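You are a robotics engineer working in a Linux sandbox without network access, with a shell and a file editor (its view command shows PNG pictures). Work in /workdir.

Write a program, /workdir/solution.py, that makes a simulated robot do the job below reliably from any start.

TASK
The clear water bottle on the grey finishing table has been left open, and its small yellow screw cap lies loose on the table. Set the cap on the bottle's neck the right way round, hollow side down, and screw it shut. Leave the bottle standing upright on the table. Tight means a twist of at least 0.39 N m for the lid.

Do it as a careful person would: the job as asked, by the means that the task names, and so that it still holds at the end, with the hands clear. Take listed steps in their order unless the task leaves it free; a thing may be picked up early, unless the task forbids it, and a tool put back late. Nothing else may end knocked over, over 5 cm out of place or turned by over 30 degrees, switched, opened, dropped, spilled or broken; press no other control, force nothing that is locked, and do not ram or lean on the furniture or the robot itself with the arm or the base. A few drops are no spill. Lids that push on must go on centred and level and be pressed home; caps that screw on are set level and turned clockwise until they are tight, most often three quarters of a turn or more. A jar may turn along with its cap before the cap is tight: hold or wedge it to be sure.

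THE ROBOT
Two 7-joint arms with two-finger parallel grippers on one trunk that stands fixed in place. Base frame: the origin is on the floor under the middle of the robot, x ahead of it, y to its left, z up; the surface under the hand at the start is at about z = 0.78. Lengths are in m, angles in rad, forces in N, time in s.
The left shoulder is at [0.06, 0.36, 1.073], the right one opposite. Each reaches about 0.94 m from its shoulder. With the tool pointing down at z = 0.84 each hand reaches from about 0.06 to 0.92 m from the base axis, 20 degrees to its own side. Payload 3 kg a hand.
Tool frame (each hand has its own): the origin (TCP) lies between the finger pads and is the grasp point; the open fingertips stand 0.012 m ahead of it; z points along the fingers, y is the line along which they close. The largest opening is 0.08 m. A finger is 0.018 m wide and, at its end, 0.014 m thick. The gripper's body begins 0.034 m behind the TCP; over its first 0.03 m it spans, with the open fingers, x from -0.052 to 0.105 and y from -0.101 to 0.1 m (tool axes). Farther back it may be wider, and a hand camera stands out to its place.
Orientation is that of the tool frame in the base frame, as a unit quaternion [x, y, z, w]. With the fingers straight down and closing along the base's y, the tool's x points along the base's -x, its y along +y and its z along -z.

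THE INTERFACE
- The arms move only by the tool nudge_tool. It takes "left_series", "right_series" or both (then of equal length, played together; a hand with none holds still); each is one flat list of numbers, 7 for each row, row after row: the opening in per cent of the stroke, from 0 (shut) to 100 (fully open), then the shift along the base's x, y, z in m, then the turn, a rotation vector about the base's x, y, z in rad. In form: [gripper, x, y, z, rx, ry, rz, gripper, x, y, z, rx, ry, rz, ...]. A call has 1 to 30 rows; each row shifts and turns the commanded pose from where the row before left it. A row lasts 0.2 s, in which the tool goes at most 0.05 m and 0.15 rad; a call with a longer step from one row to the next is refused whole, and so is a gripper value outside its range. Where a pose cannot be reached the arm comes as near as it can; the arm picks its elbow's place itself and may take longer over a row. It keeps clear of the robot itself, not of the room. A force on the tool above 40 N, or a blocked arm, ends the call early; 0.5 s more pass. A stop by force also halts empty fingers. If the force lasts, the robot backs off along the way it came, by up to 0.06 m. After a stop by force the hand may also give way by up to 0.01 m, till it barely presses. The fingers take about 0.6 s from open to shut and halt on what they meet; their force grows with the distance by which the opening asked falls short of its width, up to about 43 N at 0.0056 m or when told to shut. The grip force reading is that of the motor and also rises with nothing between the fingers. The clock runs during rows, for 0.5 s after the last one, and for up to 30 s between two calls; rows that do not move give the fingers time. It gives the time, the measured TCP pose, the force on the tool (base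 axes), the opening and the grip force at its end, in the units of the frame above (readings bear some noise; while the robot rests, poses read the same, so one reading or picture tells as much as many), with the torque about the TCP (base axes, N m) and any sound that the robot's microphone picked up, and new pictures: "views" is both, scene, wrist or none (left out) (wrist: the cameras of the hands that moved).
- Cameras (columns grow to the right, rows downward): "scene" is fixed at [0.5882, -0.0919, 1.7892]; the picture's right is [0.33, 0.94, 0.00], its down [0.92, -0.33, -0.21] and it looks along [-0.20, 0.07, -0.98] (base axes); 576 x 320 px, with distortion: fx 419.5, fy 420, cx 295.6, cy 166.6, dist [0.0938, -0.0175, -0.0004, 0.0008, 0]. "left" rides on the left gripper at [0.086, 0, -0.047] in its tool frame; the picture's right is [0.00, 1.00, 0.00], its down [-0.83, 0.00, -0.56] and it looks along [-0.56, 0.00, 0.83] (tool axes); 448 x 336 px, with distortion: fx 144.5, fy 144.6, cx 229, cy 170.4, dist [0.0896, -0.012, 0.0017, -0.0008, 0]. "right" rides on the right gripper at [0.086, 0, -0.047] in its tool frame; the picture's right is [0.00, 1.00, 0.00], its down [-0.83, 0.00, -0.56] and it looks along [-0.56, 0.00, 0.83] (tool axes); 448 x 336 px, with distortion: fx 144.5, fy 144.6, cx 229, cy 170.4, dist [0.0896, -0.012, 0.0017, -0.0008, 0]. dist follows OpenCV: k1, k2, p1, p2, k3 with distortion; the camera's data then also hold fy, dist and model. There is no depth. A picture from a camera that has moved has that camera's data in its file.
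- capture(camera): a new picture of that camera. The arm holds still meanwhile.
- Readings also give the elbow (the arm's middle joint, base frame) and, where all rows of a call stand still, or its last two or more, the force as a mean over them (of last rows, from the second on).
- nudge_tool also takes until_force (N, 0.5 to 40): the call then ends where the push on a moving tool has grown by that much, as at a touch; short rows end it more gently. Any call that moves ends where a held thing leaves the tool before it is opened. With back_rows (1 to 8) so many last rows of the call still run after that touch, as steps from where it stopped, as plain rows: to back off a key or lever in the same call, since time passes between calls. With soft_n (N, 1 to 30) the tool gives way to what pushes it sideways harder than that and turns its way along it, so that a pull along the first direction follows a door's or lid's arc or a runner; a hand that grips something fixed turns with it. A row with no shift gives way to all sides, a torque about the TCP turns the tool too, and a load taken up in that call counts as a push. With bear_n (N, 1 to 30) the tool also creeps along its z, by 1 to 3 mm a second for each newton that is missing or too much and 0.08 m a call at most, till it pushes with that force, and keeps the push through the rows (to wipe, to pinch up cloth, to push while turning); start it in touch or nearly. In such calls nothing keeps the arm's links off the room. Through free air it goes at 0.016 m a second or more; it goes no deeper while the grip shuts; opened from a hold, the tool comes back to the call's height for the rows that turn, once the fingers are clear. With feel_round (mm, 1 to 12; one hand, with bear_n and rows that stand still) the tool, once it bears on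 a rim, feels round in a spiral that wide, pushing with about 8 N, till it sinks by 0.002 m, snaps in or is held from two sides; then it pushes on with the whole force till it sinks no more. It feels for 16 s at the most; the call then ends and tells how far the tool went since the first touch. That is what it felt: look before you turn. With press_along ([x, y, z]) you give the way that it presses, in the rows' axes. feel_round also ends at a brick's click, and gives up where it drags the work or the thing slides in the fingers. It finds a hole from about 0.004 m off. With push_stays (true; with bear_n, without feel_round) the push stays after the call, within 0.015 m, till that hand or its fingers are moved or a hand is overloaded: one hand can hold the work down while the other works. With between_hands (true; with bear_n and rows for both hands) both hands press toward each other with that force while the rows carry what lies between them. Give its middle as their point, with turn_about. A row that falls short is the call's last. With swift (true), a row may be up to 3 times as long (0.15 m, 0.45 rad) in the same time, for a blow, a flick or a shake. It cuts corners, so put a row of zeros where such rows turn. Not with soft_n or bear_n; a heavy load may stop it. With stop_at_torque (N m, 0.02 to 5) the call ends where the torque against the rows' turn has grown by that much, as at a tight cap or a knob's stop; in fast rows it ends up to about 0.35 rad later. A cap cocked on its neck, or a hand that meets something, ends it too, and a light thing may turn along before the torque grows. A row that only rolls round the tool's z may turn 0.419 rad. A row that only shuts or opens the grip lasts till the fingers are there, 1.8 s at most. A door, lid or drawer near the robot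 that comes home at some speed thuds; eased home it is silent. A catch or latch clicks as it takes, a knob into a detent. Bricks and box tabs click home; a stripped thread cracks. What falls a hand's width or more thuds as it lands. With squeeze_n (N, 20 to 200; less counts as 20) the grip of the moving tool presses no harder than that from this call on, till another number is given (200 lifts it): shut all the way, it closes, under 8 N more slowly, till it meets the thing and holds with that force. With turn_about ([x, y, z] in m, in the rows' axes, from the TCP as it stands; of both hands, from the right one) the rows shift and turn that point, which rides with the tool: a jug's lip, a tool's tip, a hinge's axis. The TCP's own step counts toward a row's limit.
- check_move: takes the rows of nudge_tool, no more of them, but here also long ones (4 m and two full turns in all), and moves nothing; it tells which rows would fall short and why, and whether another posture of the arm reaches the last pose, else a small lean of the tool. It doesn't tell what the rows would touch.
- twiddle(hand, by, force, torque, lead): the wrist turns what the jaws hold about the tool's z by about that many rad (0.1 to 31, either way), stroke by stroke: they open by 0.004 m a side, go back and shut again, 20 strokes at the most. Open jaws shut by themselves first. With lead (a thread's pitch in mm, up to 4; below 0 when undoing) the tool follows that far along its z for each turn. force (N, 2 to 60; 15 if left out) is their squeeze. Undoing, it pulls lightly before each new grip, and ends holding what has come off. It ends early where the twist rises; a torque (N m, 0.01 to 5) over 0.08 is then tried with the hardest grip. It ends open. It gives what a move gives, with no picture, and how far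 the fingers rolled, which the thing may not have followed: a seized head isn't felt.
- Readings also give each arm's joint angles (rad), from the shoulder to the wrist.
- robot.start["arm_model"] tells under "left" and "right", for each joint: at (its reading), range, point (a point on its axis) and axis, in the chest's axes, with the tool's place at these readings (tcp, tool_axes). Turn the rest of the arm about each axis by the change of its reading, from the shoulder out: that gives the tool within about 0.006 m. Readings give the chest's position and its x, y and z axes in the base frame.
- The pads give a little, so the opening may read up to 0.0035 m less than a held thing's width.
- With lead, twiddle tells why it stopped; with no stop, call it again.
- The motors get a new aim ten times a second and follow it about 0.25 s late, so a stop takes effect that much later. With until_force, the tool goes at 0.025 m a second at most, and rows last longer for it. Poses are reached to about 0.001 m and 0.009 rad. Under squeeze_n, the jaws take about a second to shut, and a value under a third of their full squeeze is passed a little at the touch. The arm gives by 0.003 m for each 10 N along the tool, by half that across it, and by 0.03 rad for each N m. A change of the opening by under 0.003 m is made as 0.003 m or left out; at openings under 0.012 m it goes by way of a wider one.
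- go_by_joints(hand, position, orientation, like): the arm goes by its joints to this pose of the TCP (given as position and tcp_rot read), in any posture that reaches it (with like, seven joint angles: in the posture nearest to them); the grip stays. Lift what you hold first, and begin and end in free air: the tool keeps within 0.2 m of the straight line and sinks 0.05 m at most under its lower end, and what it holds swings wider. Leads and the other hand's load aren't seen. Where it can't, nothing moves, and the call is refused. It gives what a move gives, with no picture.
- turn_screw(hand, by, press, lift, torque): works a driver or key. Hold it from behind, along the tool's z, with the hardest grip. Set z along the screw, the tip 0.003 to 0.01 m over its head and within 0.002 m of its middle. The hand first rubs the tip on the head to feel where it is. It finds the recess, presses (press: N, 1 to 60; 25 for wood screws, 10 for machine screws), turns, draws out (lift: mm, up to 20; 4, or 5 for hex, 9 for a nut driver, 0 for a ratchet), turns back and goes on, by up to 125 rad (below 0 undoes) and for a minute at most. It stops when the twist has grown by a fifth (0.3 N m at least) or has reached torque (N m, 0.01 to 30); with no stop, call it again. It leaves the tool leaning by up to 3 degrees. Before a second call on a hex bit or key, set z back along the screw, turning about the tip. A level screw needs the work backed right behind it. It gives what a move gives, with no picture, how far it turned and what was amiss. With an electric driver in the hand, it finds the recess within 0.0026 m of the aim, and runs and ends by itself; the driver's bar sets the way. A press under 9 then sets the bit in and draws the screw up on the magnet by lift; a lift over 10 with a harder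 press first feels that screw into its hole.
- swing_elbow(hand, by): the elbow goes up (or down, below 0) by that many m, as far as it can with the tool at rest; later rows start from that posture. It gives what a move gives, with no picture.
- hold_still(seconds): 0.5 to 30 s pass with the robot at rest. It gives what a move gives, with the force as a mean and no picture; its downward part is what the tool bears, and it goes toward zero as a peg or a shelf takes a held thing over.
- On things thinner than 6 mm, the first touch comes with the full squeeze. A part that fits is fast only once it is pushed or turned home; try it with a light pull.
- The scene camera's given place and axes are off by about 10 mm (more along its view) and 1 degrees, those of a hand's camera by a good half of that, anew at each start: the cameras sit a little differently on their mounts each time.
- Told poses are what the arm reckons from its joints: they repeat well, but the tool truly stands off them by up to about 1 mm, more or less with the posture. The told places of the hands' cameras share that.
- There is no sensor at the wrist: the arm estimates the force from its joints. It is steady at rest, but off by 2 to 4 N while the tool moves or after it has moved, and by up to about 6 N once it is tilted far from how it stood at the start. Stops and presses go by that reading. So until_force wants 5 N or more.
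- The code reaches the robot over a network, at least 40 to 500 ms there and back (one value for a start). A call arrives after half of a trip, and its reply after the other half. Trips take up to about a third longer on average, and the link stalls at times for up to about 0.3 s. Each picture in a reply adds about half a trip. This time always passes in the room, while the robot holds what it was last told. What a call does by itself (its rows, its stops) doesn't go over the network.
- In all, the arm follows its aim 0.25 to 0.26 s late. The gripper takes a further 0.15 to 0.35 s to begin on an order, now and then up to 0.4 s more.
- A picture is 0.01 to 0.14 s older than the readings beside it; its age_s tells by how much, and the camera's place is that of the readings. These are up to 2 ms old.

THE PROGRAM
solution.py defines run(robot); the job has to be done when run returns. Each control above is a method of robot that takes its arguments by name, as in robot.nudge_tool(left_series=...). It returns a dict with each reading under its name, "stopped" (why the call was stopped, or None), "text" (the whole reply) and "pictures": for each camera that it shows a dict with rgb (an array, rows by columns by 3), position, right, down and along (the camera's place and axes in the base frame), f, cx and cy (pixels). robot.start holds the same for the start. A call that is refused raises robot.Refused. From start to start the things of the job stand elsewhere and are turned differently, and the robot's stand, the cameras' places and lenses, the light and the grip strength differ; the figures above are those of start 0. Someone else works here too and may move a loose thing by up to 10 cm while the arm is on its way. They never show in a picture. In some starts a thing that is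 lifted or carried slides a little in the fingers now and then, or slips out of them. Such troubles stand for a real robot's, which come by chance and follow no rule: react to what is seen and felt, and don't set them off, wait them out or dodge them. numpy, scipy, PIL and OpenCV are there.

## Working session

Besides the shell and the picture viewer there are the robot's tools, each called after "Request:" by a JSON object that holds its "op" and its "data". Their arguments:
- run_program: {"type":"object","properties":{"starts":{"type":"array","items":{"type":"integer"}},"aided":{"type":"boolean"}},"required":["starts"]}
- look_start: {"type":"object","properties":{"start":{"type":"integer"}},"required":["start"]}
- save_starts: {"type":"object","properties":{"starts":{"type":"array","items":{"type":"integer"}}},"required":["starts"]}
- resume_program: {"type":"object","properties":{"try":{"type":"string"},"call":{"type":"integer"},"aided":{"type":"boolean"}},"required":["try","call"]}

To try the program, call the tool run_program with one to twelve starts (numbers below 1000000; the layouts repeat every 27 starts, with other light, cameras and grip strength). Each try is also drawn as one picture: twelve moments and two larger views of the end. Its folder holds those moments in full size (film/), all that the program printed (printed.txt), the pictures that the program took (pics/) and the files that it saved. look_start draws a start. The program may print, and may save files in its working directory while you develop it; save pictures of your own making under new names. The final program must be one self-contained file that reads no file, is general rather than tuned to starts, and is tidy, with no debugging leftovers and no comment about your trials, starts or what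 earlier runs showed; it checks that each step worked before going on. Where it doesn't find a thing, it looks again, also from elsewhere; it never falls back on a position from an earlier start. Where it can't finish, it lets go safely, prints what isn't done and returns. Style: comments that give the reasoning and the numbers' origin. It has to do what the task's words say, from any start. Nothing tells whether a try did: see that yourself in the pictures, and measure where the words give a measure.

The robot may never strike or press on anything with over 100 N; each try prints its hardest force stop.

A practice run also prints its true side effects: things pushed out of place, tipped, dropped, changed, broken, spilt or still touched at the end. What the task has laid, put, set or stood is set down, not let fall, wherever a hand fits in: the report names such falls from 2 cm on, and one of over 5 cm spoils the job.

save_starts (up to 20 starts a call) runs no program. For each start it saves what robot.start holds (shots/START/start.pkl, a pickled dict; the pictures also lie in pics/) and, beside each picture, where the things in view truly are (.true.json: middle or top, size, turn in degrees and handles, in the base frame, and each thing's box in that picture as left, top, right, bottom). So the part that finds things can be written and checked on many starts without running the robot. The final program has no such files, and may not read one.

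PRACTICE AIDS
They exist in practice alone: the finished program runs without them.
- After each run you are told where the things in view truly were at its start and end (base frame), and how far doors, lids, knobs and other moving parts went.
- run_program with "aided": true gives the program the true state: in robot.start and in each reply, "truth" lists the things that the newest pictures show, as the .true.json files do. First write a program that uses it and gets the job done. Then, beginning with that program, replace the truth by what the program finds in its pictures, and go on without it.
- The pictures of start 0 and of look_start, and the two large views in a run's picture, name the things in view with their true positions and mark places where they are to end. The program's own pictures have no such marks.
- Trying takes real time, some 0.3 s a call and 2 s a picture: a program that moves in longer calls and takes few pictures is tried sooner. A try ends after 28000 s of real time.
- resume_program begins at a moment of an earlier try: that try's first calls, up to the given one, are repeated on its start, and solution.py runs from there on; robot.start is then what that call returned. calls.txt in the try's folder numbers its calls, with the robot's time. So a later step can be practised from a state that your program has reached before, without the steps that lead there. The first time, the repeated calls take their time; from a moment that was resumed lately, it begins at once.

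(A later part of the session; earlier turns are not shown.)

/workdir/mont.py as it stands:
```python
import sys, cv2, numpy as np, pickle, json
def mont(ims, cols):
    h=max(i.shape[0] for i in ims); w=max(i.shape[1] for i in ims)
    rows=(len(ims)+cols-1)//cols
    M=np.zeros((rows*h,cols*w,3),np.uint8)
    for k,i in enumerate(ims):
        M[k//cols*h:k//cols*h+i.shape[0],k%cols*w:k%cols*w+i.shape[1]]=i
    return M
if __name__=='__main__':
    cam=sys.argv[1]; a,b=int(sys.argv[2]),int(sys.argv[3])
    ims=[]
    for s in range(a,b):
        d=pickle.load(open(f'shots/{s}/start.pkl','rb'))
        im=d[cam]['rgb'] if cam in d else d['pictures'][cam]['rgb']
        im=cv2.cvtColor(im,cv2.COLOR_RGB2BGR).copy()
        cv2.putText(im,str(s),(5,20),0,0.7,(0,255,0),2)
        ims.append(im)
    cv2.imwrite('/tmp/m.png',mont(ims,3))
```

```bash
cd /workdir && sed -n 1400,1779p solution.py
```

```text
            elif name == "cap":
                found = measure_cap(view, near, self.room.under_cap + CAP_H / 2, reach)
            else:
                found = measure_cap(view, near, SEATED_Z, reach) if self.capped else measure_ring(view, near, reach)
            if found is not None:
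                return found
        return None

    def sight(self, hand, name):
        """Take a close view, and note in the room where it shows the thing."""
        view = self.body.look(hand)
        found = self.locate(view, name)
        if found is None:
            raise Missing(f"the {name} is not where it was")
        self.room = self.room.but(**{name: found})
        return view

    def glance(self, hand, in_view=None):
        """Before going down between the tall things: none may show elsewhere, and the one in_view has to show."""
        if not self.just_surveyed:
            view = self.body.look(hand)
            for name in "bottle", "flask":
                found = self.locate(view, name) if name in self.room.things else None
                gone = name == in_view if found is None else np.linalg.norm(found - self.room.things[name]) > 0.025
                if gone:
                    raise Trouble(f"the {name} seems to have been moved")

    # Moving the bottle or the flask

    def carry(self, name, path):
        body, hand = self.body, path.hand
        self.approach(path, name, OPEN)
        origin = at(self.room.things[name], CARRY_Z[name])
        self.homes.setdefault(name, origin[:2])
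        body.advance(hand, origin + 0.03 * UP, path.axes)
        body.advance(hand, origin, path.axes, speed=0.05, until_force=2 * TOUCH)
        self.grip(hand, name, CARRY_WIDTH[name])
        try:
            body.move(hand, origin + LIFT * UP, speed=0.05)
            body.move(hand, path.places[0] + LIFT * UP, path.axes, speed=0.07)
        finally:
            # Wherever the move ended, the thing is stood down by feel, with a force beyond the full bottle's 6 N.
            here = body.pose(hand)[0]
            self.room = self.room.but(**{name: here[:2]})
            body.trails[hand] = [(at(here, path.places[1, 2]), path.axes)]
            if body.width(hand) > CARRY_WIDTH[name] - 0.004:
                body.touch_down(hand, LIFT + 0.008, 1.5 * TOUCH)
        self.let_go(hand)
        body.withdraw(hand)
        self.sight(hand, name)

    # Getting hold of the cap

    def pick_cap(self, path):
        try:
            view = self.approach(path, "cap", CAP_OPEN)
        except Missing:
            self.lay_flat(path)
        else:
            hollow_up = hollow_side_up(view, at(self.room.things["cap"], self.room.under_cap + CAP_H / 2))
            self.take_cap(path, hollow_up=hollow_up)

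    def take_cap(self, path, tolerance=0.004, **notes):
        """Grip the cap with the fingertips on the surface: that is the deepest grip, and its depth is known."""
        body, hand, lean, xy = self.body, path.hand, lean_of(path.axes), self.room.things["cap"]
        place, (away, gap) = at(xy, path.places[0, 2]), self.room.off_clutter(xy)
        aside = 0.015 * away * (gap < CAP_R + 0.005)  # the stack may overhang, so go in and out from the side there
        for offset in aside + 0.02 * UP, aside + 0.008 * UP, 0.007 * UP:
            body.advance(hand, place + offset, path.axes, speed=0.05, until_force=2 * TOUCH)
        if not body.touch_down(hand, 0.015) or body.pose(hand)[0][2] > place[2] + 0.005:
            raise Trouble("the fingertips did not meet the surface beside the cap")
        self.grip(hand, "cap", 2 * CAP_R, CAP_SQUEEZE, tolerance)
        tcp, axes = body.pose(hand)
        middle = axes.T @ (at(xy, tcp[2] - grip_above_cap(lean)) - tcp) * [1, 0, 1]  # the jaws centre it along y
        self.held = Held(hand, body.width(hand), lean, middle, depth_known=True)._replace(**notes)
        self.room = self.room.but(cap=None)
        body.withdraw(hand)

    def lay_flat(self, pick):
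        """No level cap is to be seen. If it stands on its side, push it over, or take it away to lay it down."""
        body = self.body
        standing = measure_standing_cap(body.look(pick.hand), self.room.things["cap"], self.room.under_cap)
        if standing is None:
            raise Trouble("the cap is not where it was")
        self.room = self.room.but(cap=standing[:2])
        path = cheapest(plan_toppling(self.room, arm, lean, standing[2])
                        for arm in body.arms.values() for lean in PICK_LEANS)
        if path:
            body.withdraw(pick.hand)
            self.topple_cap(path)
        else:
            # Laid down at another lean, it is past its tipping point (0.4 rad) and falls flat.
            lean = lean_of(pick.axes)
            self.take_cap(pick, tolerance=0.022, lean=lean - 0.65 if lean > 0.4 else lean + 0.65, unfit=True)

    def topple_cap(self, path):
        body = self.body
        self.enter(path)
        body.jaws(path.hand, 0)
        body.advance(path.hand, path.places[3], path.axes)
        for place in path.places[2::-1]:
            body.advance(path.hand, place, path.axes, speed=0.05, until_force=2 * TOUCH)
        raise Trouble("the cap stood on its side")

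    def check_hold(self):
        """See how the cap sits in the fingers now, and tell whether it could be made out."""
        held = self.held
        found = measure_held_cap(self.body.look(held.hand), *self.body.pose(held.hand), held.middle, held.lean)
        if found is None:
            self.held = held._replace(depth_known=False)
            return False
        # The picture gives the depth to 3 mm and the tilt to 0.15 rad, so only larger changes are believed.
        aside, deeper, tilt = found
        pivoted = abs(tilt) > 0.2
        slid = pivoted or abs(deeper) > 0.004
        self.held = held._replace(middle=held.middle + turn([0, -held.lean, 0]) @ [aside, 0, deeper * slid],
                                  lean=held.lean - tilt * pivoted, depth_known=held.depth_known and not slid)
        if pivoted:
            raise Shifted("the cap has turned between the fingers")
        return True

    def turn_over(self, give, take):
        """Hand the cap over. The giver lets go, when the hands stand clear, only if the taker has it just as wide."""
        body = self.body
        self.enter(give)
        body.trails[give.hand] = []  # at work, so not to be parked
        self.enter(take, 0.044)  # 7 mm of air on either side of the cap
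        if not self.check_hold():
            self.held = self.held._replace(unfit=True)
            raise Shifted("the cap does not sit square between the fingers")
        tcp, axes = body.pose(give.hand)
        middle, along = tcp + axes @ self.held.middle, unit(take.places[1] - take.places[0])
        body.advance(take.hand, middle + 0.03 * along, take.axes)
        body.move(take.hand, middle + 0.002 * along, take.axes, speed=0.05, until_force=2 * TOUCH)
        self.grip(take.hand, "cap", body.width(give.hand), CAP_SQUEEZE, tolerance=0.0015)
        down = -along @ take.axes
        self.held = Held(take.hand, body.width(take.hand), np.arctan2(-down[0], down[2]), 0.002 * down)
        body.trails = {give.hand: [(give.places[0], give.axes)]}

    def lay_cap(self, path):
        body, hand = self.body, path.hand
        self.enter(path)
        body.advance(hand, path.places[2], path.axes)
        body.advance(hand, path.places[1], path.axes, speed=0.05)
        body.advance(hand, path.places[1], path.axes)  # again, so that the way back begins straight up
        if not body.touch_down(hand, 0.028):
            raise Trouble("the cap did not meet the table")
        self.held = None
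        self.room = self.room.but(cap=path.places[0, :2])
        self.room.under_cap = TABLE
        self.let_go(hand)
        body.withdraw(hand)

    # Setting the cap on

    def seat_cap(self, path):
        """Set the cap on the neck, let go once it has sunk on, and see that it stays there."""
        body, hand = self.body, path.hand
        self.approach(path, "bottle")
        for _ in range(4):
            self.check_hold()
            if self.slip_on(hand, path.axes):
                self.held, self.capped = None, True
                self.let_go(hand)
            else:
                self.held = self.held._replace(depth_known=False)
            body.withdraw(hand, keep=1)
            self.sight(hand, "bottle")
            if self.capped:
                return
        self.held = self.held._replace(unfit=True)
        raise Shifted("the cap does not sink onto the neck")

    def slip_on(self, hand, axes):
        """Put the cap over the neck, and tell whether it has sunk on.

        Lowered level, it would have to be within a millimetre. Tilted and a little to one side, its low edge dips
        past the neck; drawn back, that edge hooks the neck and centres the cap, which then hinges down about it.
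        """
        body, (tilted, low) = self.body, tilt_cap(axes, self.held.lean)
        levelling = turn_between(tilted, axes)
        if not self.held.depth_known:
            self.lower_cap(axes, 0.007 * low)  # so far off centre, it is sure to rest on top of the neck
            deeper = self.cap_height() - (SEATED_Z + CAP_H / 2)
            self.held = self.held._replace(middle=self.held.middle - deeper * axes[2], depth_known=True)
            body.withdraw(hand, keep=len(body.trails[hand]) - 1)
        # The edge needs 3 mm to dip past the neck, and 3 more allow for errors; 8 mm back make sure that it hooks.
        self.lower_cap(tilted, 0.006 * low)
        body.rows(hand, [[0, 0, 0.0005, 0, 0, 0]] + [[*(-0.008 / 5 * low), 0, 0, 0]] * 5)
        low_edge = tilted @ self.held.middle + CAP_R * low - 0.005 * UP
        body.rows(hand, [[0, 0, 0, *(levelling / 5)]] * 5, turn_about=low_edge.tolist(), until_force=TOUCH)
        touched = body.touch_down(hand, 0.012)
        body.trails[hand][2:] = [(body.pose(hand)[0] + 0.02 * UP, axes)]
        # A cap that rests on top of the neck stands 6 to 7 mm too high; the line is drawn midway.
        return touched and abs(self.cap_height() - SEATED_Z) < 0.0033

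    def lower_cap(self, axes, offset):
        body, hand = self.body, self.held.hand
        above = at(self.room.things["bottle"], SEATED_Z + HOVER) + offset - axes @ self.held.middle
        body.advance(hand, above, axes)
        body.advance(hand, above, axes)  # again, for the last millimetre and a way back that begins straight up
        if not body.touch_down(hand, HOVER + 0.006):
            raise Trouble("the cap did not meet the neck")

    def cap_height(self):
        tcp, axes = self.body.pose(self.held.hand)
        return (tcp + axes @ self.held.middle)[2]

    # Screwing

    def screw(self, hold, path):
        """Hold the bottle, which would otherwise turn along, screw the cap tight, and see that the bottle stands."""
        body, hand = self.body, path.hand
        self.enter(hold, OPEN)
        self.glance(hold.hand, in_view="bottle")
        body.advance(hold.hand, hold.places[1], hold.axes)
        # The view from above guides the holder. The arms' reckonings differ as they did when both measured the ring.
        self.approach(path, "bottle", CAP_OPEN)
        shift = at(self.room.things["bottle"] - path.places[0, :2], 0)
        if len(self.rings) == 2 and np.linalg.norm(self.rings[hold.hand] - self.rings[hand]) < 0.003:
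            shift[:2] += self.rings[hold.hand] - self.rings[hand]
        body.move(hold.hand, hold.places[1] + shift, hold.axes)
        body.advance(hold.hand, hold.places[0] + shift, hold.axes, speed=0.05)
        self.grip(hold.hand, "bottle", 2 * BOTTLE_R - 0.003)  # its wall gives a little
        self.sight(hand, "bottle")
        place = at(self.room.things["bottle"], path.places[0, 2])
        self.turn_cap(hand, place, path.axes)
        body.withdraw(hand, keep=1)
        self.let_go(hold.hand)
        # The freed bottle rights itself. The jaws, at half its height, follow half as far, so as not to drag it.
        body.call("hold_still", seconds=2)
        self.sight(hand, "bottle")
        sprung = hold.axes[:2, 1] @ (self.room.things["bottle"] - place[:2])
        body.sidestep(hold.hand, np.clip(sprung / 2, -0.002, 0.002) * hold.axes[:, 1])
        body.withdraw(hold.hand, keep=1)
        self.sight(hand, "bottle")
        self.tight = True

    def turn_cap(self, hand, place, axes):
        """Turn clockwise in strokes, following the thread down, until the cap is snug and then proves tight."""
        body, half = self.body, half_stroke(lean_of(axes))
        stroke = [[0, 0, -0.08 * LEAD, 0, 0, -0.08]] * int(2 * half / 0.08)  # slow, so that it stops within 0.1 rad
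        snug = tight = eased = False
        body.advance(hand, place + 0.02 * UP, axes)
        body.advance(hand, place, axes, speed=0.05, until_force=2 * TOUCH)
        for _ in range(int(8 / half) + 4):  # two and a half turns, where three quarters of one are usual
            body.move(hand, place - min(self.turned, 1.5 * np.pi) * LEAD * UP, turn(half * UP) @ axes)
            self.grip(hand, "cap", 2 * CAP_R)
            before = body.pose(hand)
            if snug:
                snug, tight = False, self.tighten(hand)
            else:
                snug = bool(body.rows(hand, stroke, stop_at_torque=0.9 * TIGHT))
            gained = -turn_between(before[1], body.pose(hand)[1])[2]
            if snug and not eased and self.turned + gained < np.pi / 2:
                # A cap that binds so soon is cocked. Turned back, it can settle on the thread.
                body.move(hand, *before)
                snug, eased, gained = False, True, 0
            self.turned += gained
            self.let_go(hand)
            if tight:
                return
        raise Trouble("the cap does not become tight")

    def tighten(self, hand):
        """Turn on in small steps and tell whether the twist has reached TIGHT.

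        Both wrists bear the same twist, so their mean is used. It scatters by up to 0.1 N m and creeps away at rest:
        hence it is read right after each step, averaged, and asked to pass TIGHT with a margin. The pads slip at
        about twice TIGHT, which spares the thread.
        """
        def twist_after(angle):
            self.body.rows(hand, [[0, 0, 0, 0, 0, -angle]])
            return (self.body.now[hand + "_wrist_torque"][2] - self.body.now[OTHER[hand] + "_wrist_torque"][2]) / 2

        unloaded, twists = np.mean([twist_after(0) for _ in range(4)]), []
        for _ in range(14):  # 0.7 rad; the twist builds up within 0.45
            twists.append(twist_after(0.05) - unloaded)
            if len(twists) > 3 and np.mean(twists[-3:]) > 1.75 * TIGHT:
                break
        return np.convolve(twists, np.ones(4) / 4, "valid").max() > 1.2 * TIGHT

    # Choosing what to do next

    def displaced(self):
        return [name for name, home in self.homes.items()
                if np.linalg.norm(self.room.things.get(name, np.inf) - home) > LEEWAY]

    def tidy(self):
        """Whether nothing is held, and what was moved has been seen in its place since the last trouble."""
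        return not self.held and not self.displaced() and (self.surveyed or not self.homes)

    def undone(self):
        cap = [] if self.tight else ["the cap is not screwed tight" if self.capped else "the cap is not on the bottle"]
        return cap + [f"the {name} is not back in its place" for name in self.displaced()]

    def go_on_with_cap(self):
        """Turn the held cap over or seat it; if neither can be done in this grip, lay it down."""
        body, room, held = self.body, self.room, self.held
        arm, other = body.arms[held.hand], body.arms[OTHER[held.hand]]
        if held.hollow_up and not held.unfit:
            paths = plan_turning(room, arm, other, held.lean)
            if paths:
                return self.turn_over(*paths)
        elif not held.unfit:
            path = plan_seat(room, arm, held.lean, body.joints(held.hand))
            if path:
                return self.seat_cap(path)
        path = plan_laying(room, arm, held.lean)
        if path is None:
            raise Trouble("there is no room to lay the cap down")
        return self.lay_cap(path)

    def next_step(self):
        body, room = self.body, self.room
        if self.held:
            return self.go_on_with_cap()
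        if not self.capped and "cap" not in room.things:
            raise Trouble("the cap is nowhere to be seen")
        for hand in HANDS:
            sighting = hand not in body.mounts and not self.capped and plan_sighting(room, body.arms[hand])
            if sighting:
                return self.calibrate(sighting)
        plan = plan_job(room, body.arms)
        if plan is None:
            raise Trouble("no clear way to do the job was found")
        for name in "flask", "bottle":
            if name in plan.paths:
                return self.carry(name, plan.paths[name])
        if "pick" in plan.paths:
            return self.pick_cap(plan.paths["pick"])
        return self.screw(plan.paths["hold"], plan.paths["screw"])

    def put_back(self):
        """One step of tidying up: lay down a cap that is still held, or carry a moved thing home."""
        if self.held:
            self.held = self.held._replace(unfit=True)
            return self.go_on_with_cap()
        for name in self.displaced():
            if name in self.room.things:
                path = plan_return(self.room, self.body.arms, name, self.homes[name])
                if path:
                    return self.carry(name, path)
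        raise Trouble("no clear way was found to put things back")

    def persist(self, step, finished):
        """Take steps until finished, or until the same trouble has come four times. A slip is no fault of the plan."""
        troubles = collections.Counter()
        for _ in range(60):  # ten times the steps of a plain job
            try:
                self.path = None
                self.stand_clear()
                if finished():
                    return
                self.just_surveyed = not self.surveyed
                if self.just_surveyed:
                    self.survey()
                if not finished():
                    step()
            except (Trouble, ValueError) as trouble:  # the latter from a picture that a fit cannot work with
                print(f"Trouble: {trouble}.")
                self.surveyed &= isinstance(trouble, Shifted)
                if self.path and not isinstance(trouble, (Shifted, Dropped)):
                    self.body.arms[self.path.hand].failures.append(self.path)
                if not isinstance(trouble, Dropped):
                    troubles[str(trouble)] += 1
                if troubles[str(trouble)] > 3:
                    return

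    def work(self):
        self.persist(self.next_step, lambda: self.tight)
        self.persist(self.put_back, self.tidy)
        for hand in HANDS:
            with contextlib.suppress(Trouble):
                self.park(hand)
        print(f"Not done: {'; '.join(self.undone())}." if self.undone() else "Done: the bottle is screwed shut.")


def run(robot):
    Job(robot).work()
```

View /workdir/runs/041_start1011/film.png

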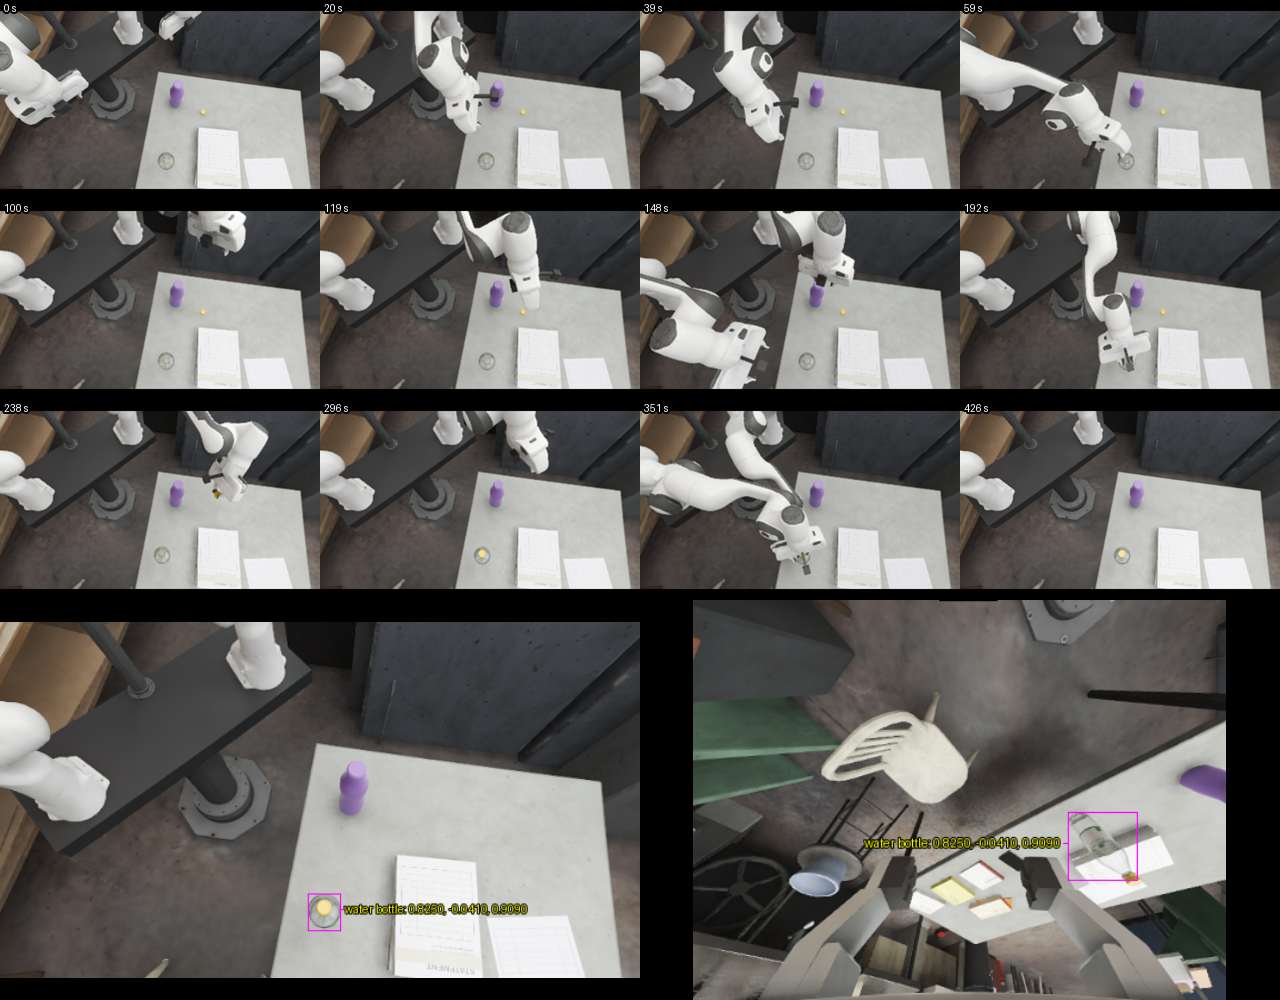

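```bash
cd /workdir; cat pm.py; ls runs/041_start1011/pics | grep png | tr '\n' ' '; echo; ls runs/041_start1002/pics | grep png | tr '\n' ' '; ls runs/041_start1002/film
```

```text
import sys,glob,cv2
from mont import mont
d=sys.argv[1]; pat=sys.argv[2] if len(sys.argv)>2 else '*'; cols=int(sys.argv[3]) if len(sys.argv)>3 else 4; sc=float(sys.argv[4]) if len(sys.argv)>4 else 1
ims=[]
for f in sorted(sum([glob.glob(f'{d}/pics/{p}.png') for p in pat.split(',')],[])):
    im=cv2.resize(cv2.imread(f),None,fx=sc,fy=sc,interpolation=cv2.INTER_CUBIC); cv2.putText(im,f.split('/')[-1][:-4],(5,15),0,0.5,(0,255,0),1); ims.append(im)
cv2.imwrite('/tmp/m.png',mont(ims,cols))
000_left.png 000_right.png 000_scene.png 001_scene.png 003_right.png 005_left.png 009_left.png 012_right.png 022_left.png 025_left.png 027_left.png 029_left.png 032_left.png 034_left.png 036_left.png 039_left.png 049_right.png 052_right.png 054_right.png 057_right.png 059_right.png 062_right.png 064_right.png 066_right.png 083_left.png 097_scene.png 099_right.png 101_left.png 105_left.png 108_right.png 115_right.png 122_left.png 134_left.png 145_left.png 155_left.png 157_left.png 178_left.png 179_left.png 190_left.png 191_left.png 206_left.png 219_left.png 228_right.png 233_right.png 280_right.png 283_right.png 
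000_left.png 000_right.png 000_scene.png 001_scene.png 003_left.png 005_right.png 009_right.png 012_left.png 022_left.png 025_left.png 027_left.png 029_left.png 032_left.png 034_left.png 036_left.png 039_left.png 048_right.png 051_right.png 053_right.png 055_right.png 058_right.png 060_right.png 062_right.png 065_right.png 074_left.png 077_left.png 094_left.png 095_left.png 107_left.png 119_left.png 126_right.png 131_right.png 172_right.png 175_right.png 00_0s.png
01_14s.png
02_32s.png
03_43s.png
04_60s.png
05_79s.png
06_100s.png
07_120s.png
08_145s.png
09_168s.png
10_202s.png
11_230s.png
```

```bash
cd /workdir && python - <<'E'
import glob,cv2
from mont import mont
ims=[]
for s in range(1001,1012):
    f=sorted(glob.glob(f'runs/041_start{s}/pics/*.png'))[-1]
    im=cv2.imread(f)[70:260,130:330]
    im=cv2.resize(im,None,fx=1.8,fy=1.8,interpolation=cv2.INTER_CUBIC); cv2.putText(im,str(s),(5,18),0,0.6,(0,255,0),2); ims.append(im)
cv2.imwrite('/tmp/ends.png',mont(ims,4))
ims=[]
for s in range(1001,1012):
    im=cv2.imread(f'runs/041_start{s}/film.png')[620:980,0:640]
    im=cv2.resize(im,None,fx=.75,fy=.75,interpolation=cv2.INTER_AREA); cv2.putText(im,str(s),(5,18),0,0.6,(0,255,0),2); ims.append(im)
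cv2.imwrite('/tmp/ends2.png',mont(ims,3))
E
python pm.py runs/041_start1011 '083*,097*,099*,101*,134*,145*,155*,157*' 4 0.9; sed -n 72,90p runs/041_start1011/calls.txt
```

```text
72 113.2 s nudge_tool
73 114.8 s nudge_tool
74 115.8 s nudge_tool
75 117.4 s go_by_joints
76 119.2 s go_by_joints
77 121.5 s go_by_joints
78 123.1 s go_by_joints
79 124.6 s go_by_joints
80 124.8 s capture
81 126.5 s go_by_joints
82 126.6 s capture
83 129.0 s go_by_joints
84 129.1 s capture
85 130.7 s go_by_joints
86 132.1 s go_by_joints
87 132.2 s capture
88 133.7 s go_by_joints
89 135.1 s go_by_joints
90 135.2 s capture
```

View /tmp/ends.png

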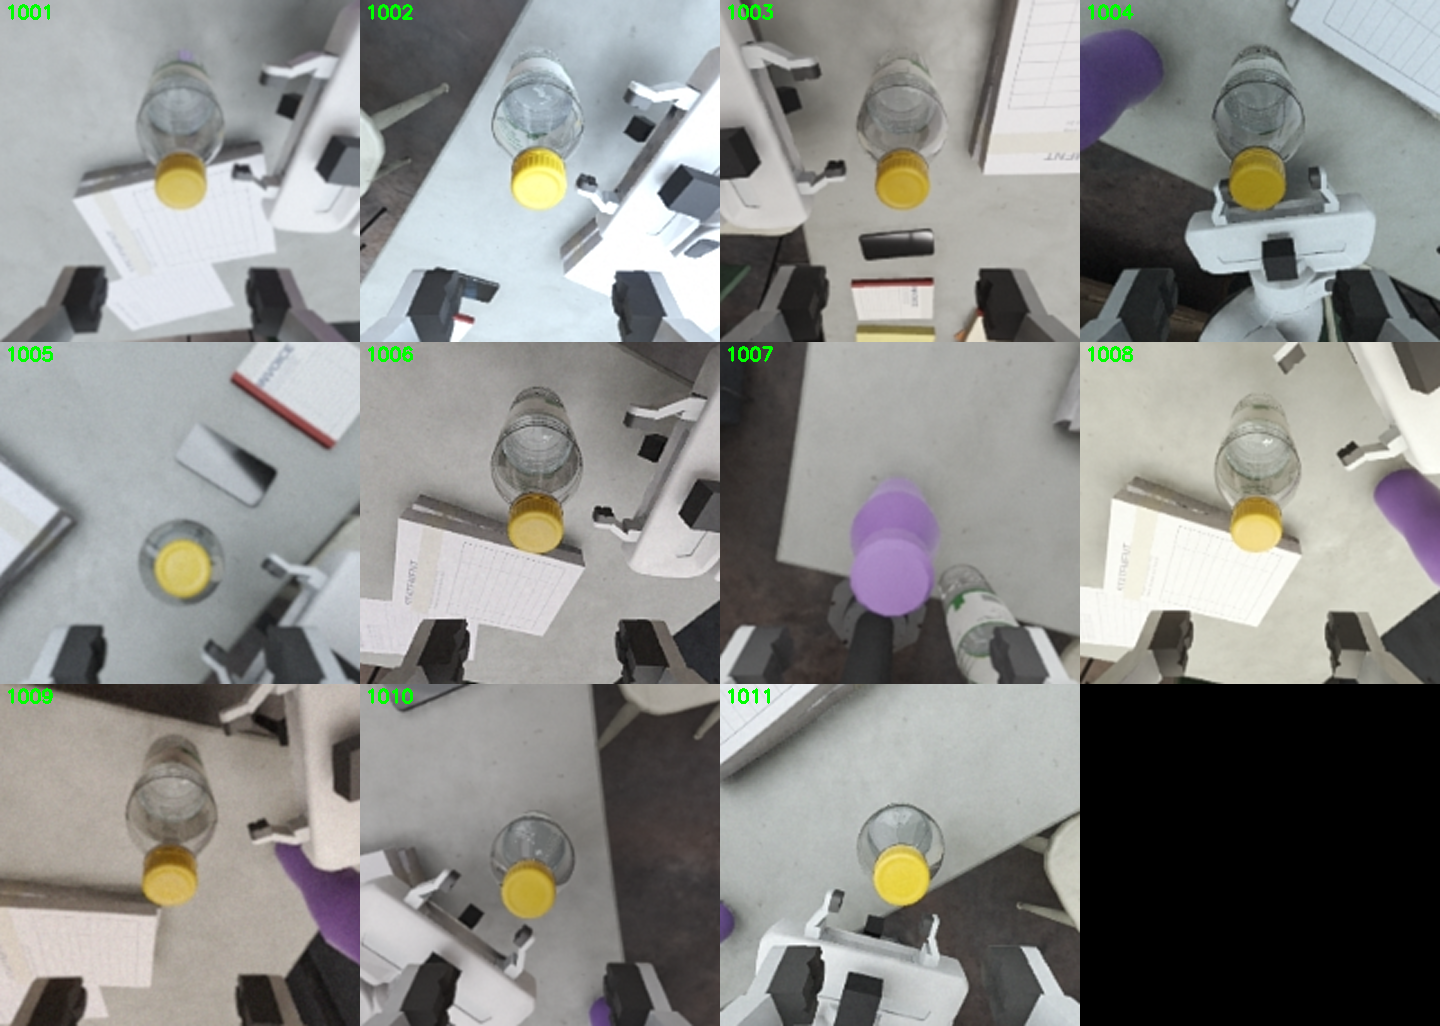

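View /tmp/ends2.png

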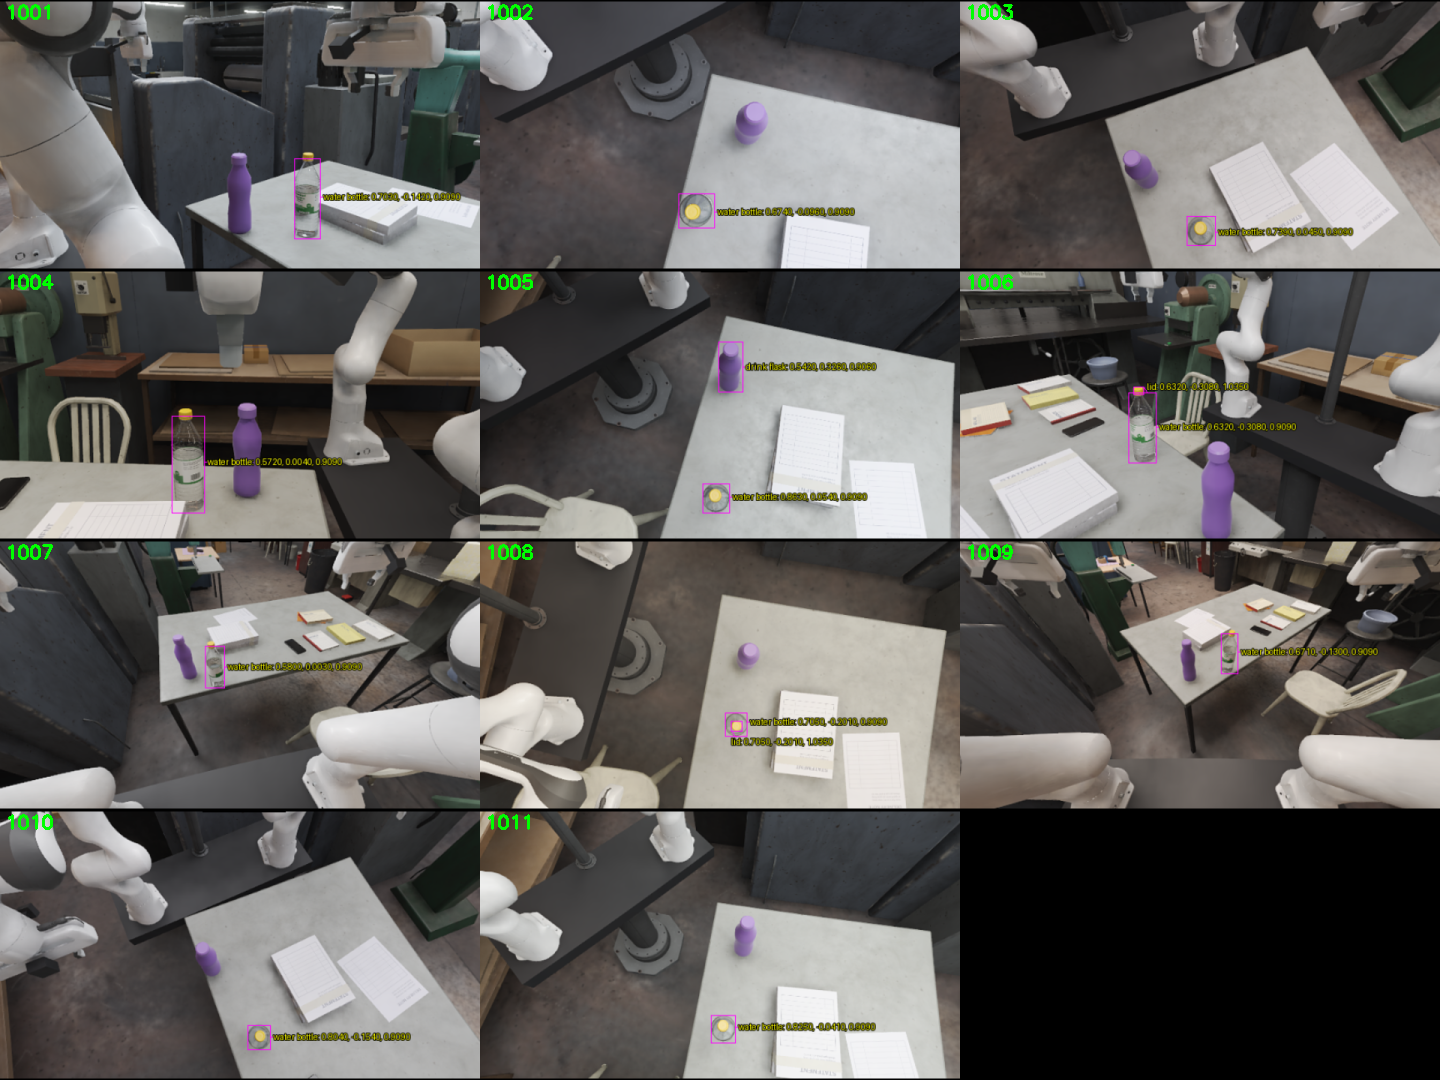

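View /tmp/m.png

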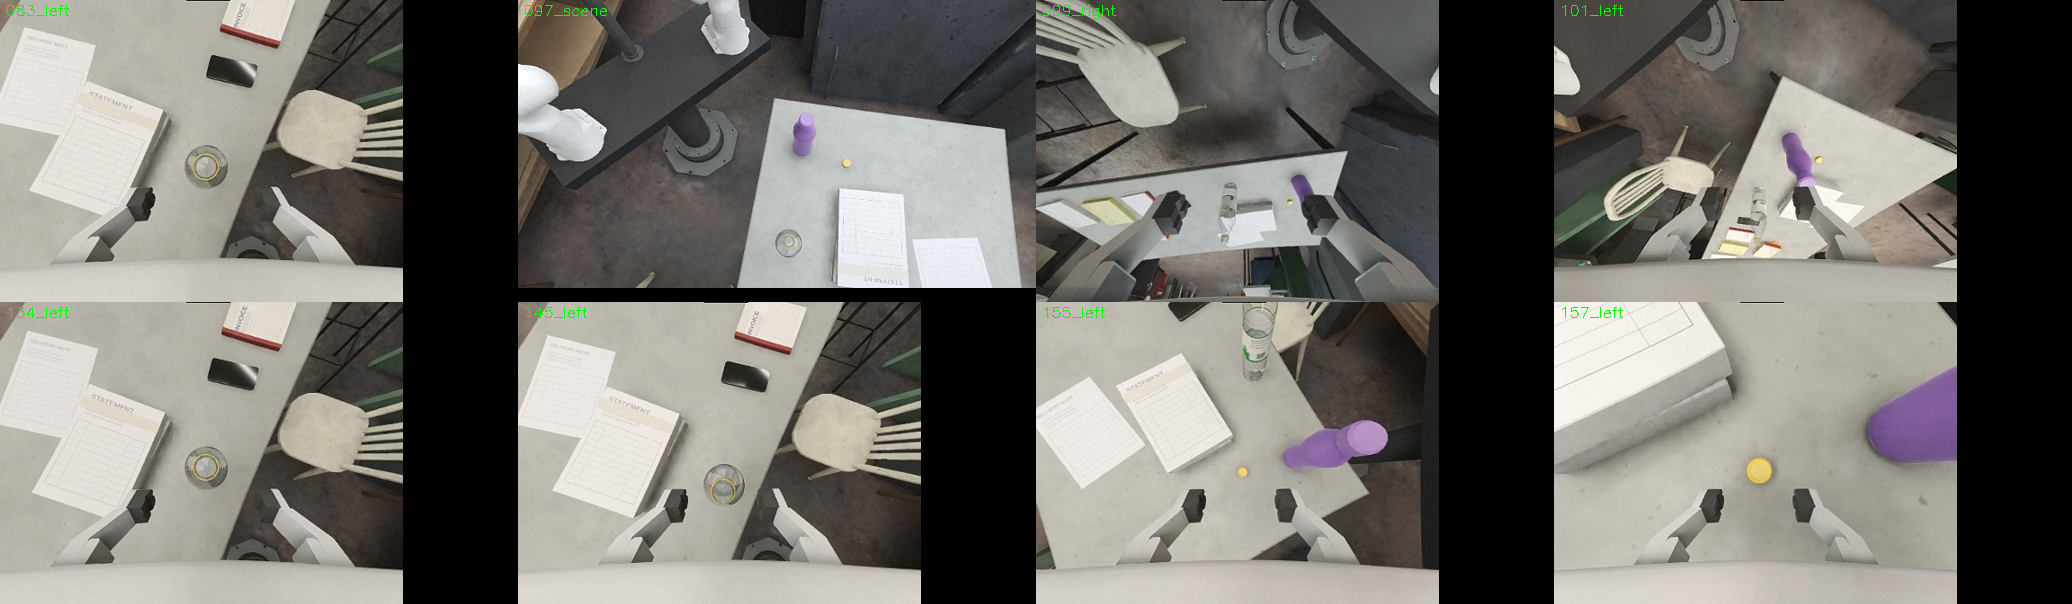

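Request:
{"op": "run_program", "data": {"starts": [1012,1013,1014,1015,1016,1017,1018,1019,1020,1021,1022,1023]}}

```text
start 1012: the program ran to its end; ended at 289 s after 171 calls; force stops 0; side effects: none; picture: runs/042_start1012/film.png
truly, at the start (base frame, m): water bottle middle [0.69, 0.188, 0.909], turned 79.0 degrees; drink flask middle [0.475, 0.456, 0.906], turned -134.0 degrees
truly, at the end (base frame, m): water bottle middle [0.689, 0.188, 0.909], turned 78.0 degrees; drink flask middle [0.475, 0.456, 0.906], turned -134.0 degrees; lid middle [0.689, 0.188, 1.035], turned -67.0 degrees
Done: the bottle is screwed shut.

start 1013: the program ran to its end; ended at 314 s after 192 calls; force stops 0; side effects: none; picture: runs/042_start1013/film.png
truly, at the start (base frame, m): water bottle middle [0.761, -0.095, 0.909], turned 145.0 degrees; drink flask middle [0.559, 0.133, 0.906], turned -129.0 degrees
truly, at the end (base frame, m): water bottle middle [0.759, -0.095, 0.909], turned 144.0 degrees
Trouble: what was held has left the fingers.
Done: the bottle is screwed shut.

start 1014: the program ran to its end; ended at 347 s after 176 calls; force stops 0; side effects: none; picture: runs/042_start1014/film.png
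truly, at the start (base frame, m): water bottle middle [0.787, -0.191, 0.909], turned 16.0 degrees; drink flask middle [0.614, -0.257, 0.906], turned -84.0 degrees
truly, at the end (base frame, m): water bottle middle [0.788, -0.192, 0.909], turned 17.0 degrees
Done: the bottle is screwed shut.

start 1015: the program ran to its end; ended at 597 s after 329 calls; force stops 0; side effects: none; picture: runs/042_start1015/film.png
truly, at the start (base frame, m): water bottle middle [0.601, -0.101, 0.909], turned -31.0 degrees; drink flask middle [0.664, 0.127, 0.906], turned 178.0 degrees
truly, at the end (base frame, m): water bottle middle [0.603, -0.102, 0.909], turned -32.0 degrees
Trouble: what was held has left the fingers.
Trouble: what was held has left the fingers.
Trouble: what was held has left the fingers.
Trouble: what was held has left the fingers.
Done: the bottle is screwed shut.

start 1016: the program ran to its end; ended at 408 s after 197 calls; force stops 0; side effects: none; picture: runs/042_start1016/film.png
truly, at the start (base frame, m): water bottle middle [0.819, -0.171, 0.909], turned -154.0 degrees; drink flask middle [0.713, 0.012, 0.906], turned -129.0 degrees
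truly, at the end (base frame, m): water bottle middle [0.818, -0.17, 0.909], turned -155.0 degrees
Done: the bottle is screwed shut.

start 1017: the program ran to its end; ended at 267 s after 168 calls; force stops 0; side effects: none; picture: runs/042_start1017/film.png
truly, at the start (base frame, m): water bottle middle [0.763, 0.016, 0.909], turned 179.0 degrees; statement stack middle [0.696, 0.2, 0.825], turned -87.0 degrees; statement stack middle [0.696, 0.2, 0.795], turned -91.0 degrees; drink flask middle [0.334, -0.054, 0.906], turned -91.0 degrees; lid middle [0.445, 0.114, 0.786], turned -91.0 degrees
truly, at the end (base frame, m): water bottle middle [0.762, 0.016, 0.909], turned 175.0 degrees
Done: the bottle is screwed shut.

start 1018: the program ran to its end; ended at 273 s after 168 calls; force stops 0; side effects: none; picture: runs/042_start1018/film.png
truly, at the start (base frame, m): water bottle middle [0.605, -0.158, 0.909], turned -62.0 degrees; drink flask middle [0.353, -0.079, 0.906], turned -92.0 degrees; lid middle [0.439, 0.088, 0.786], turned -92.0 degrees
truly, at the end (base frame, m): water bottle middle [0.604, -0.158, 0.909], turned -63.0 degrees; lid middle [0.604, -0.158, 1.035], turned 40.0 degrees
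Done: the bottle is screwed shut.

start 1019: the program ran to its end; ended at 295 s after 164 calls; force stops 0; side effects: none; picture: runs/042_start1019/film.png
truly, at the start (base frame, m): water bottle middle [0.425, 0.011, 0.909], turned -14.0 degrees
truly, at the end (base frame, m): water bottle middle [0.442, -0.019, 0.909], turned -14.0 degrees
Done: the bottle is screwed shut.

start 1020: the program ran to its end; ended at 249 s after 154 calls; force stops 0; side effects: none; picture: runs/042_start1020/film.png
truly, at the start (base frame, m): water bottle middle [0.763, -0.091, 0.909], turned -25.0 degrees; statement stack middle [0.681, 0.153, 0.825], turned -89.0 degrees
truly, at the end (base frame, m): water bottle middle [0.761, -0.09, 0.909], turned -25.0 degrees
Done: the bottle is screwed shut.

start 1021: the program ran to its end; ended at 394 s after 203 calls; force stops 0; side effects: none; picture: runs/042_start1021/film.png
truly, at the start (base frame, m): water bottle middle [0.728, -0.166, 0.909], turned 170.0 degrees; drink flask middle [0.637, -0.012, 0.906], turned -177.0 degrees
truly, at the end (base frame, m): water bottle middle [0.727, -0.166, 0.909], turned 170.0 degrees
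Trouble: what was held has left the fingers.
Done: the bottle is screwed shut.

start 1022: the program ran to its end; ended at 228 s after 159 calls; force stops 0; side effects: none; picture: runs/042_start1022/film.png
truly, at the start (base frame, m): water bottle middle [0.777, -0.125, 0.909], turned 163.0 degrees; drink flask middle [0.443, -0.205, 0.906], turned -85.0 degrees; statement stack middle [0.701, 0.077, 0.825], turned -81.0 degrees
truly, at the end (base frame, m): water bottle middle [0.777, -0.124, 0.909], turned 163.0 degrees
Done: the bottle is screwed shut.

start 1023: the program ran to its end; ended at 307 s after 185 calls; force stops 0; side effects: none; picture: runs/042_start1023/film.png
truly, at the start (base frame, m): water bottle middle [0.718, -0.093, 0.909], turned 7.0 degrees; drink flask middle [0.658, 0.185, 0.906], turned -178.0 degrees
truly, at the end (base frame, m): water bottle middle [0.718, -0.093, 0.909], turned 5.0 degrees
Done: the bottle is screwed shut.
```

Request:
{"op": "run_program", "data": {"starts": [1024,1025,1026]}}

```text
start 1024: the program ran to its end; ended at 267 s after 173 calls; force stops 0; side effects: none; picture: runs/043_start1024/film.png
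truly, at the start (base frame, m): water bottle middle [0.567, -0.288, 0.909], turned 125.0 degrees; drink flask middle [0.62, 0.025, 0.906], turned -177.0 degrees
truly, at the end (base frame, m): water bottle middle [0.567, -0.287, 0.909], turned 125.0 degrees; lid middle [0.567, -0.287, 1.035], turned -60.0 degrees
Done: the bottle is screwed shut.

start 1025: the program ran to its end; ended at 299 s after 154 calls; force stops 0; side effects: none; picture: runs/043_start1025/film.png
truly, at the start (base frame, m): water bottle middle [0.662, -0.199, 0.909], turned -37.0 degrees; statement stack middle [0.671, 0.16, 0.825], turned -87.0 degrees; drink flask middle [0.404, -0.098, 0.906], turned -91.0 degrees; statement stack middle [0.671, 0.16, 0.795], turned -91.0 degrees
truly, at the end (base frame, m): water bottle middle [0.663, -0.197, 0.909], turned -37.0 degrees; lid middle [0.663, -0.197, 1.035], turned -48.0 degrees
Done: the bottle is screwed shut.

start 1026: the program ran to its end; ended at 217 s after 137 calls; force stops 0; side effects: none; picture: runs/043_start1026/film.png
truly, at the start (base frame, m): water bottle middle [0.592, -0.098, 0.909], turned 159.0 degrees; drink flask middle [0.317, -0.127, 0.906], turned -94.0 degrees; statement stack middle [0.698, 0.107, 0.825], turned -90.0 degrees
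truly, at the end (base frame, m): water bottle middle [0.591, -0.099, 0.909], turned 159.0 degrees
Done: the bottle is screwed shut.
```

```bash
cd /workdir && python - <<'E'
import glob,cv2
from mont import mont
ims=[]
for s in range(1012,1027):
    im=cv2.imread(glob.glob(f'runs/04[23]_start{s}/film.png')[0])[620:980,0:640]
    im=cv2.resize(im,None,fx=.8,fy=.8,interpolation=cv2.INTER_AREA); cv2.putText(im,str(s),(5,18),0,0.6,(0,255,0),2); ims.append(im)
cv2.imwrite('/tmp/ends2.png',mont(ims,3))
ims=[]
for s in range(1012,1027):
    f=sorted(glob.glob(f'runs/04[23]_start{s}/pics/*.png'))[-1]
    im=cv2.imread(f)[70:260,130:330]
    im=cv2.resize(im,None,fx=1.6,fy=1.6,interpolation=cv2.INTER_CUBIC); cv2.putText(im,str(s),(5,18),0,0.6,(0,255,0),2); ims.append(im)
cv2.imwrite('/tmp/ends.png',mont(ims,5))
for s in 1013,1015,1021:
    fs=sorted(glob.glob(f'runs/042_start{s}/pics/*.png'))[24:]
    ims=[]
    for f in fs:
        im=cv2.resize(cv2.imread(f),(280,210),interpolation=cv2.INTER_AREA); cv2.putText(im,f'{s} '+f.split('/')[-1][:-4],(5,15),0,0.5,(0,255,0),1); ims.append(im)
    cv2.imwrite(f'/tmp/s{s}.png',mont(ims,7))
E
cmp solution.py runs/043_start1026/solution.py && echo same
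```

```text
same
```

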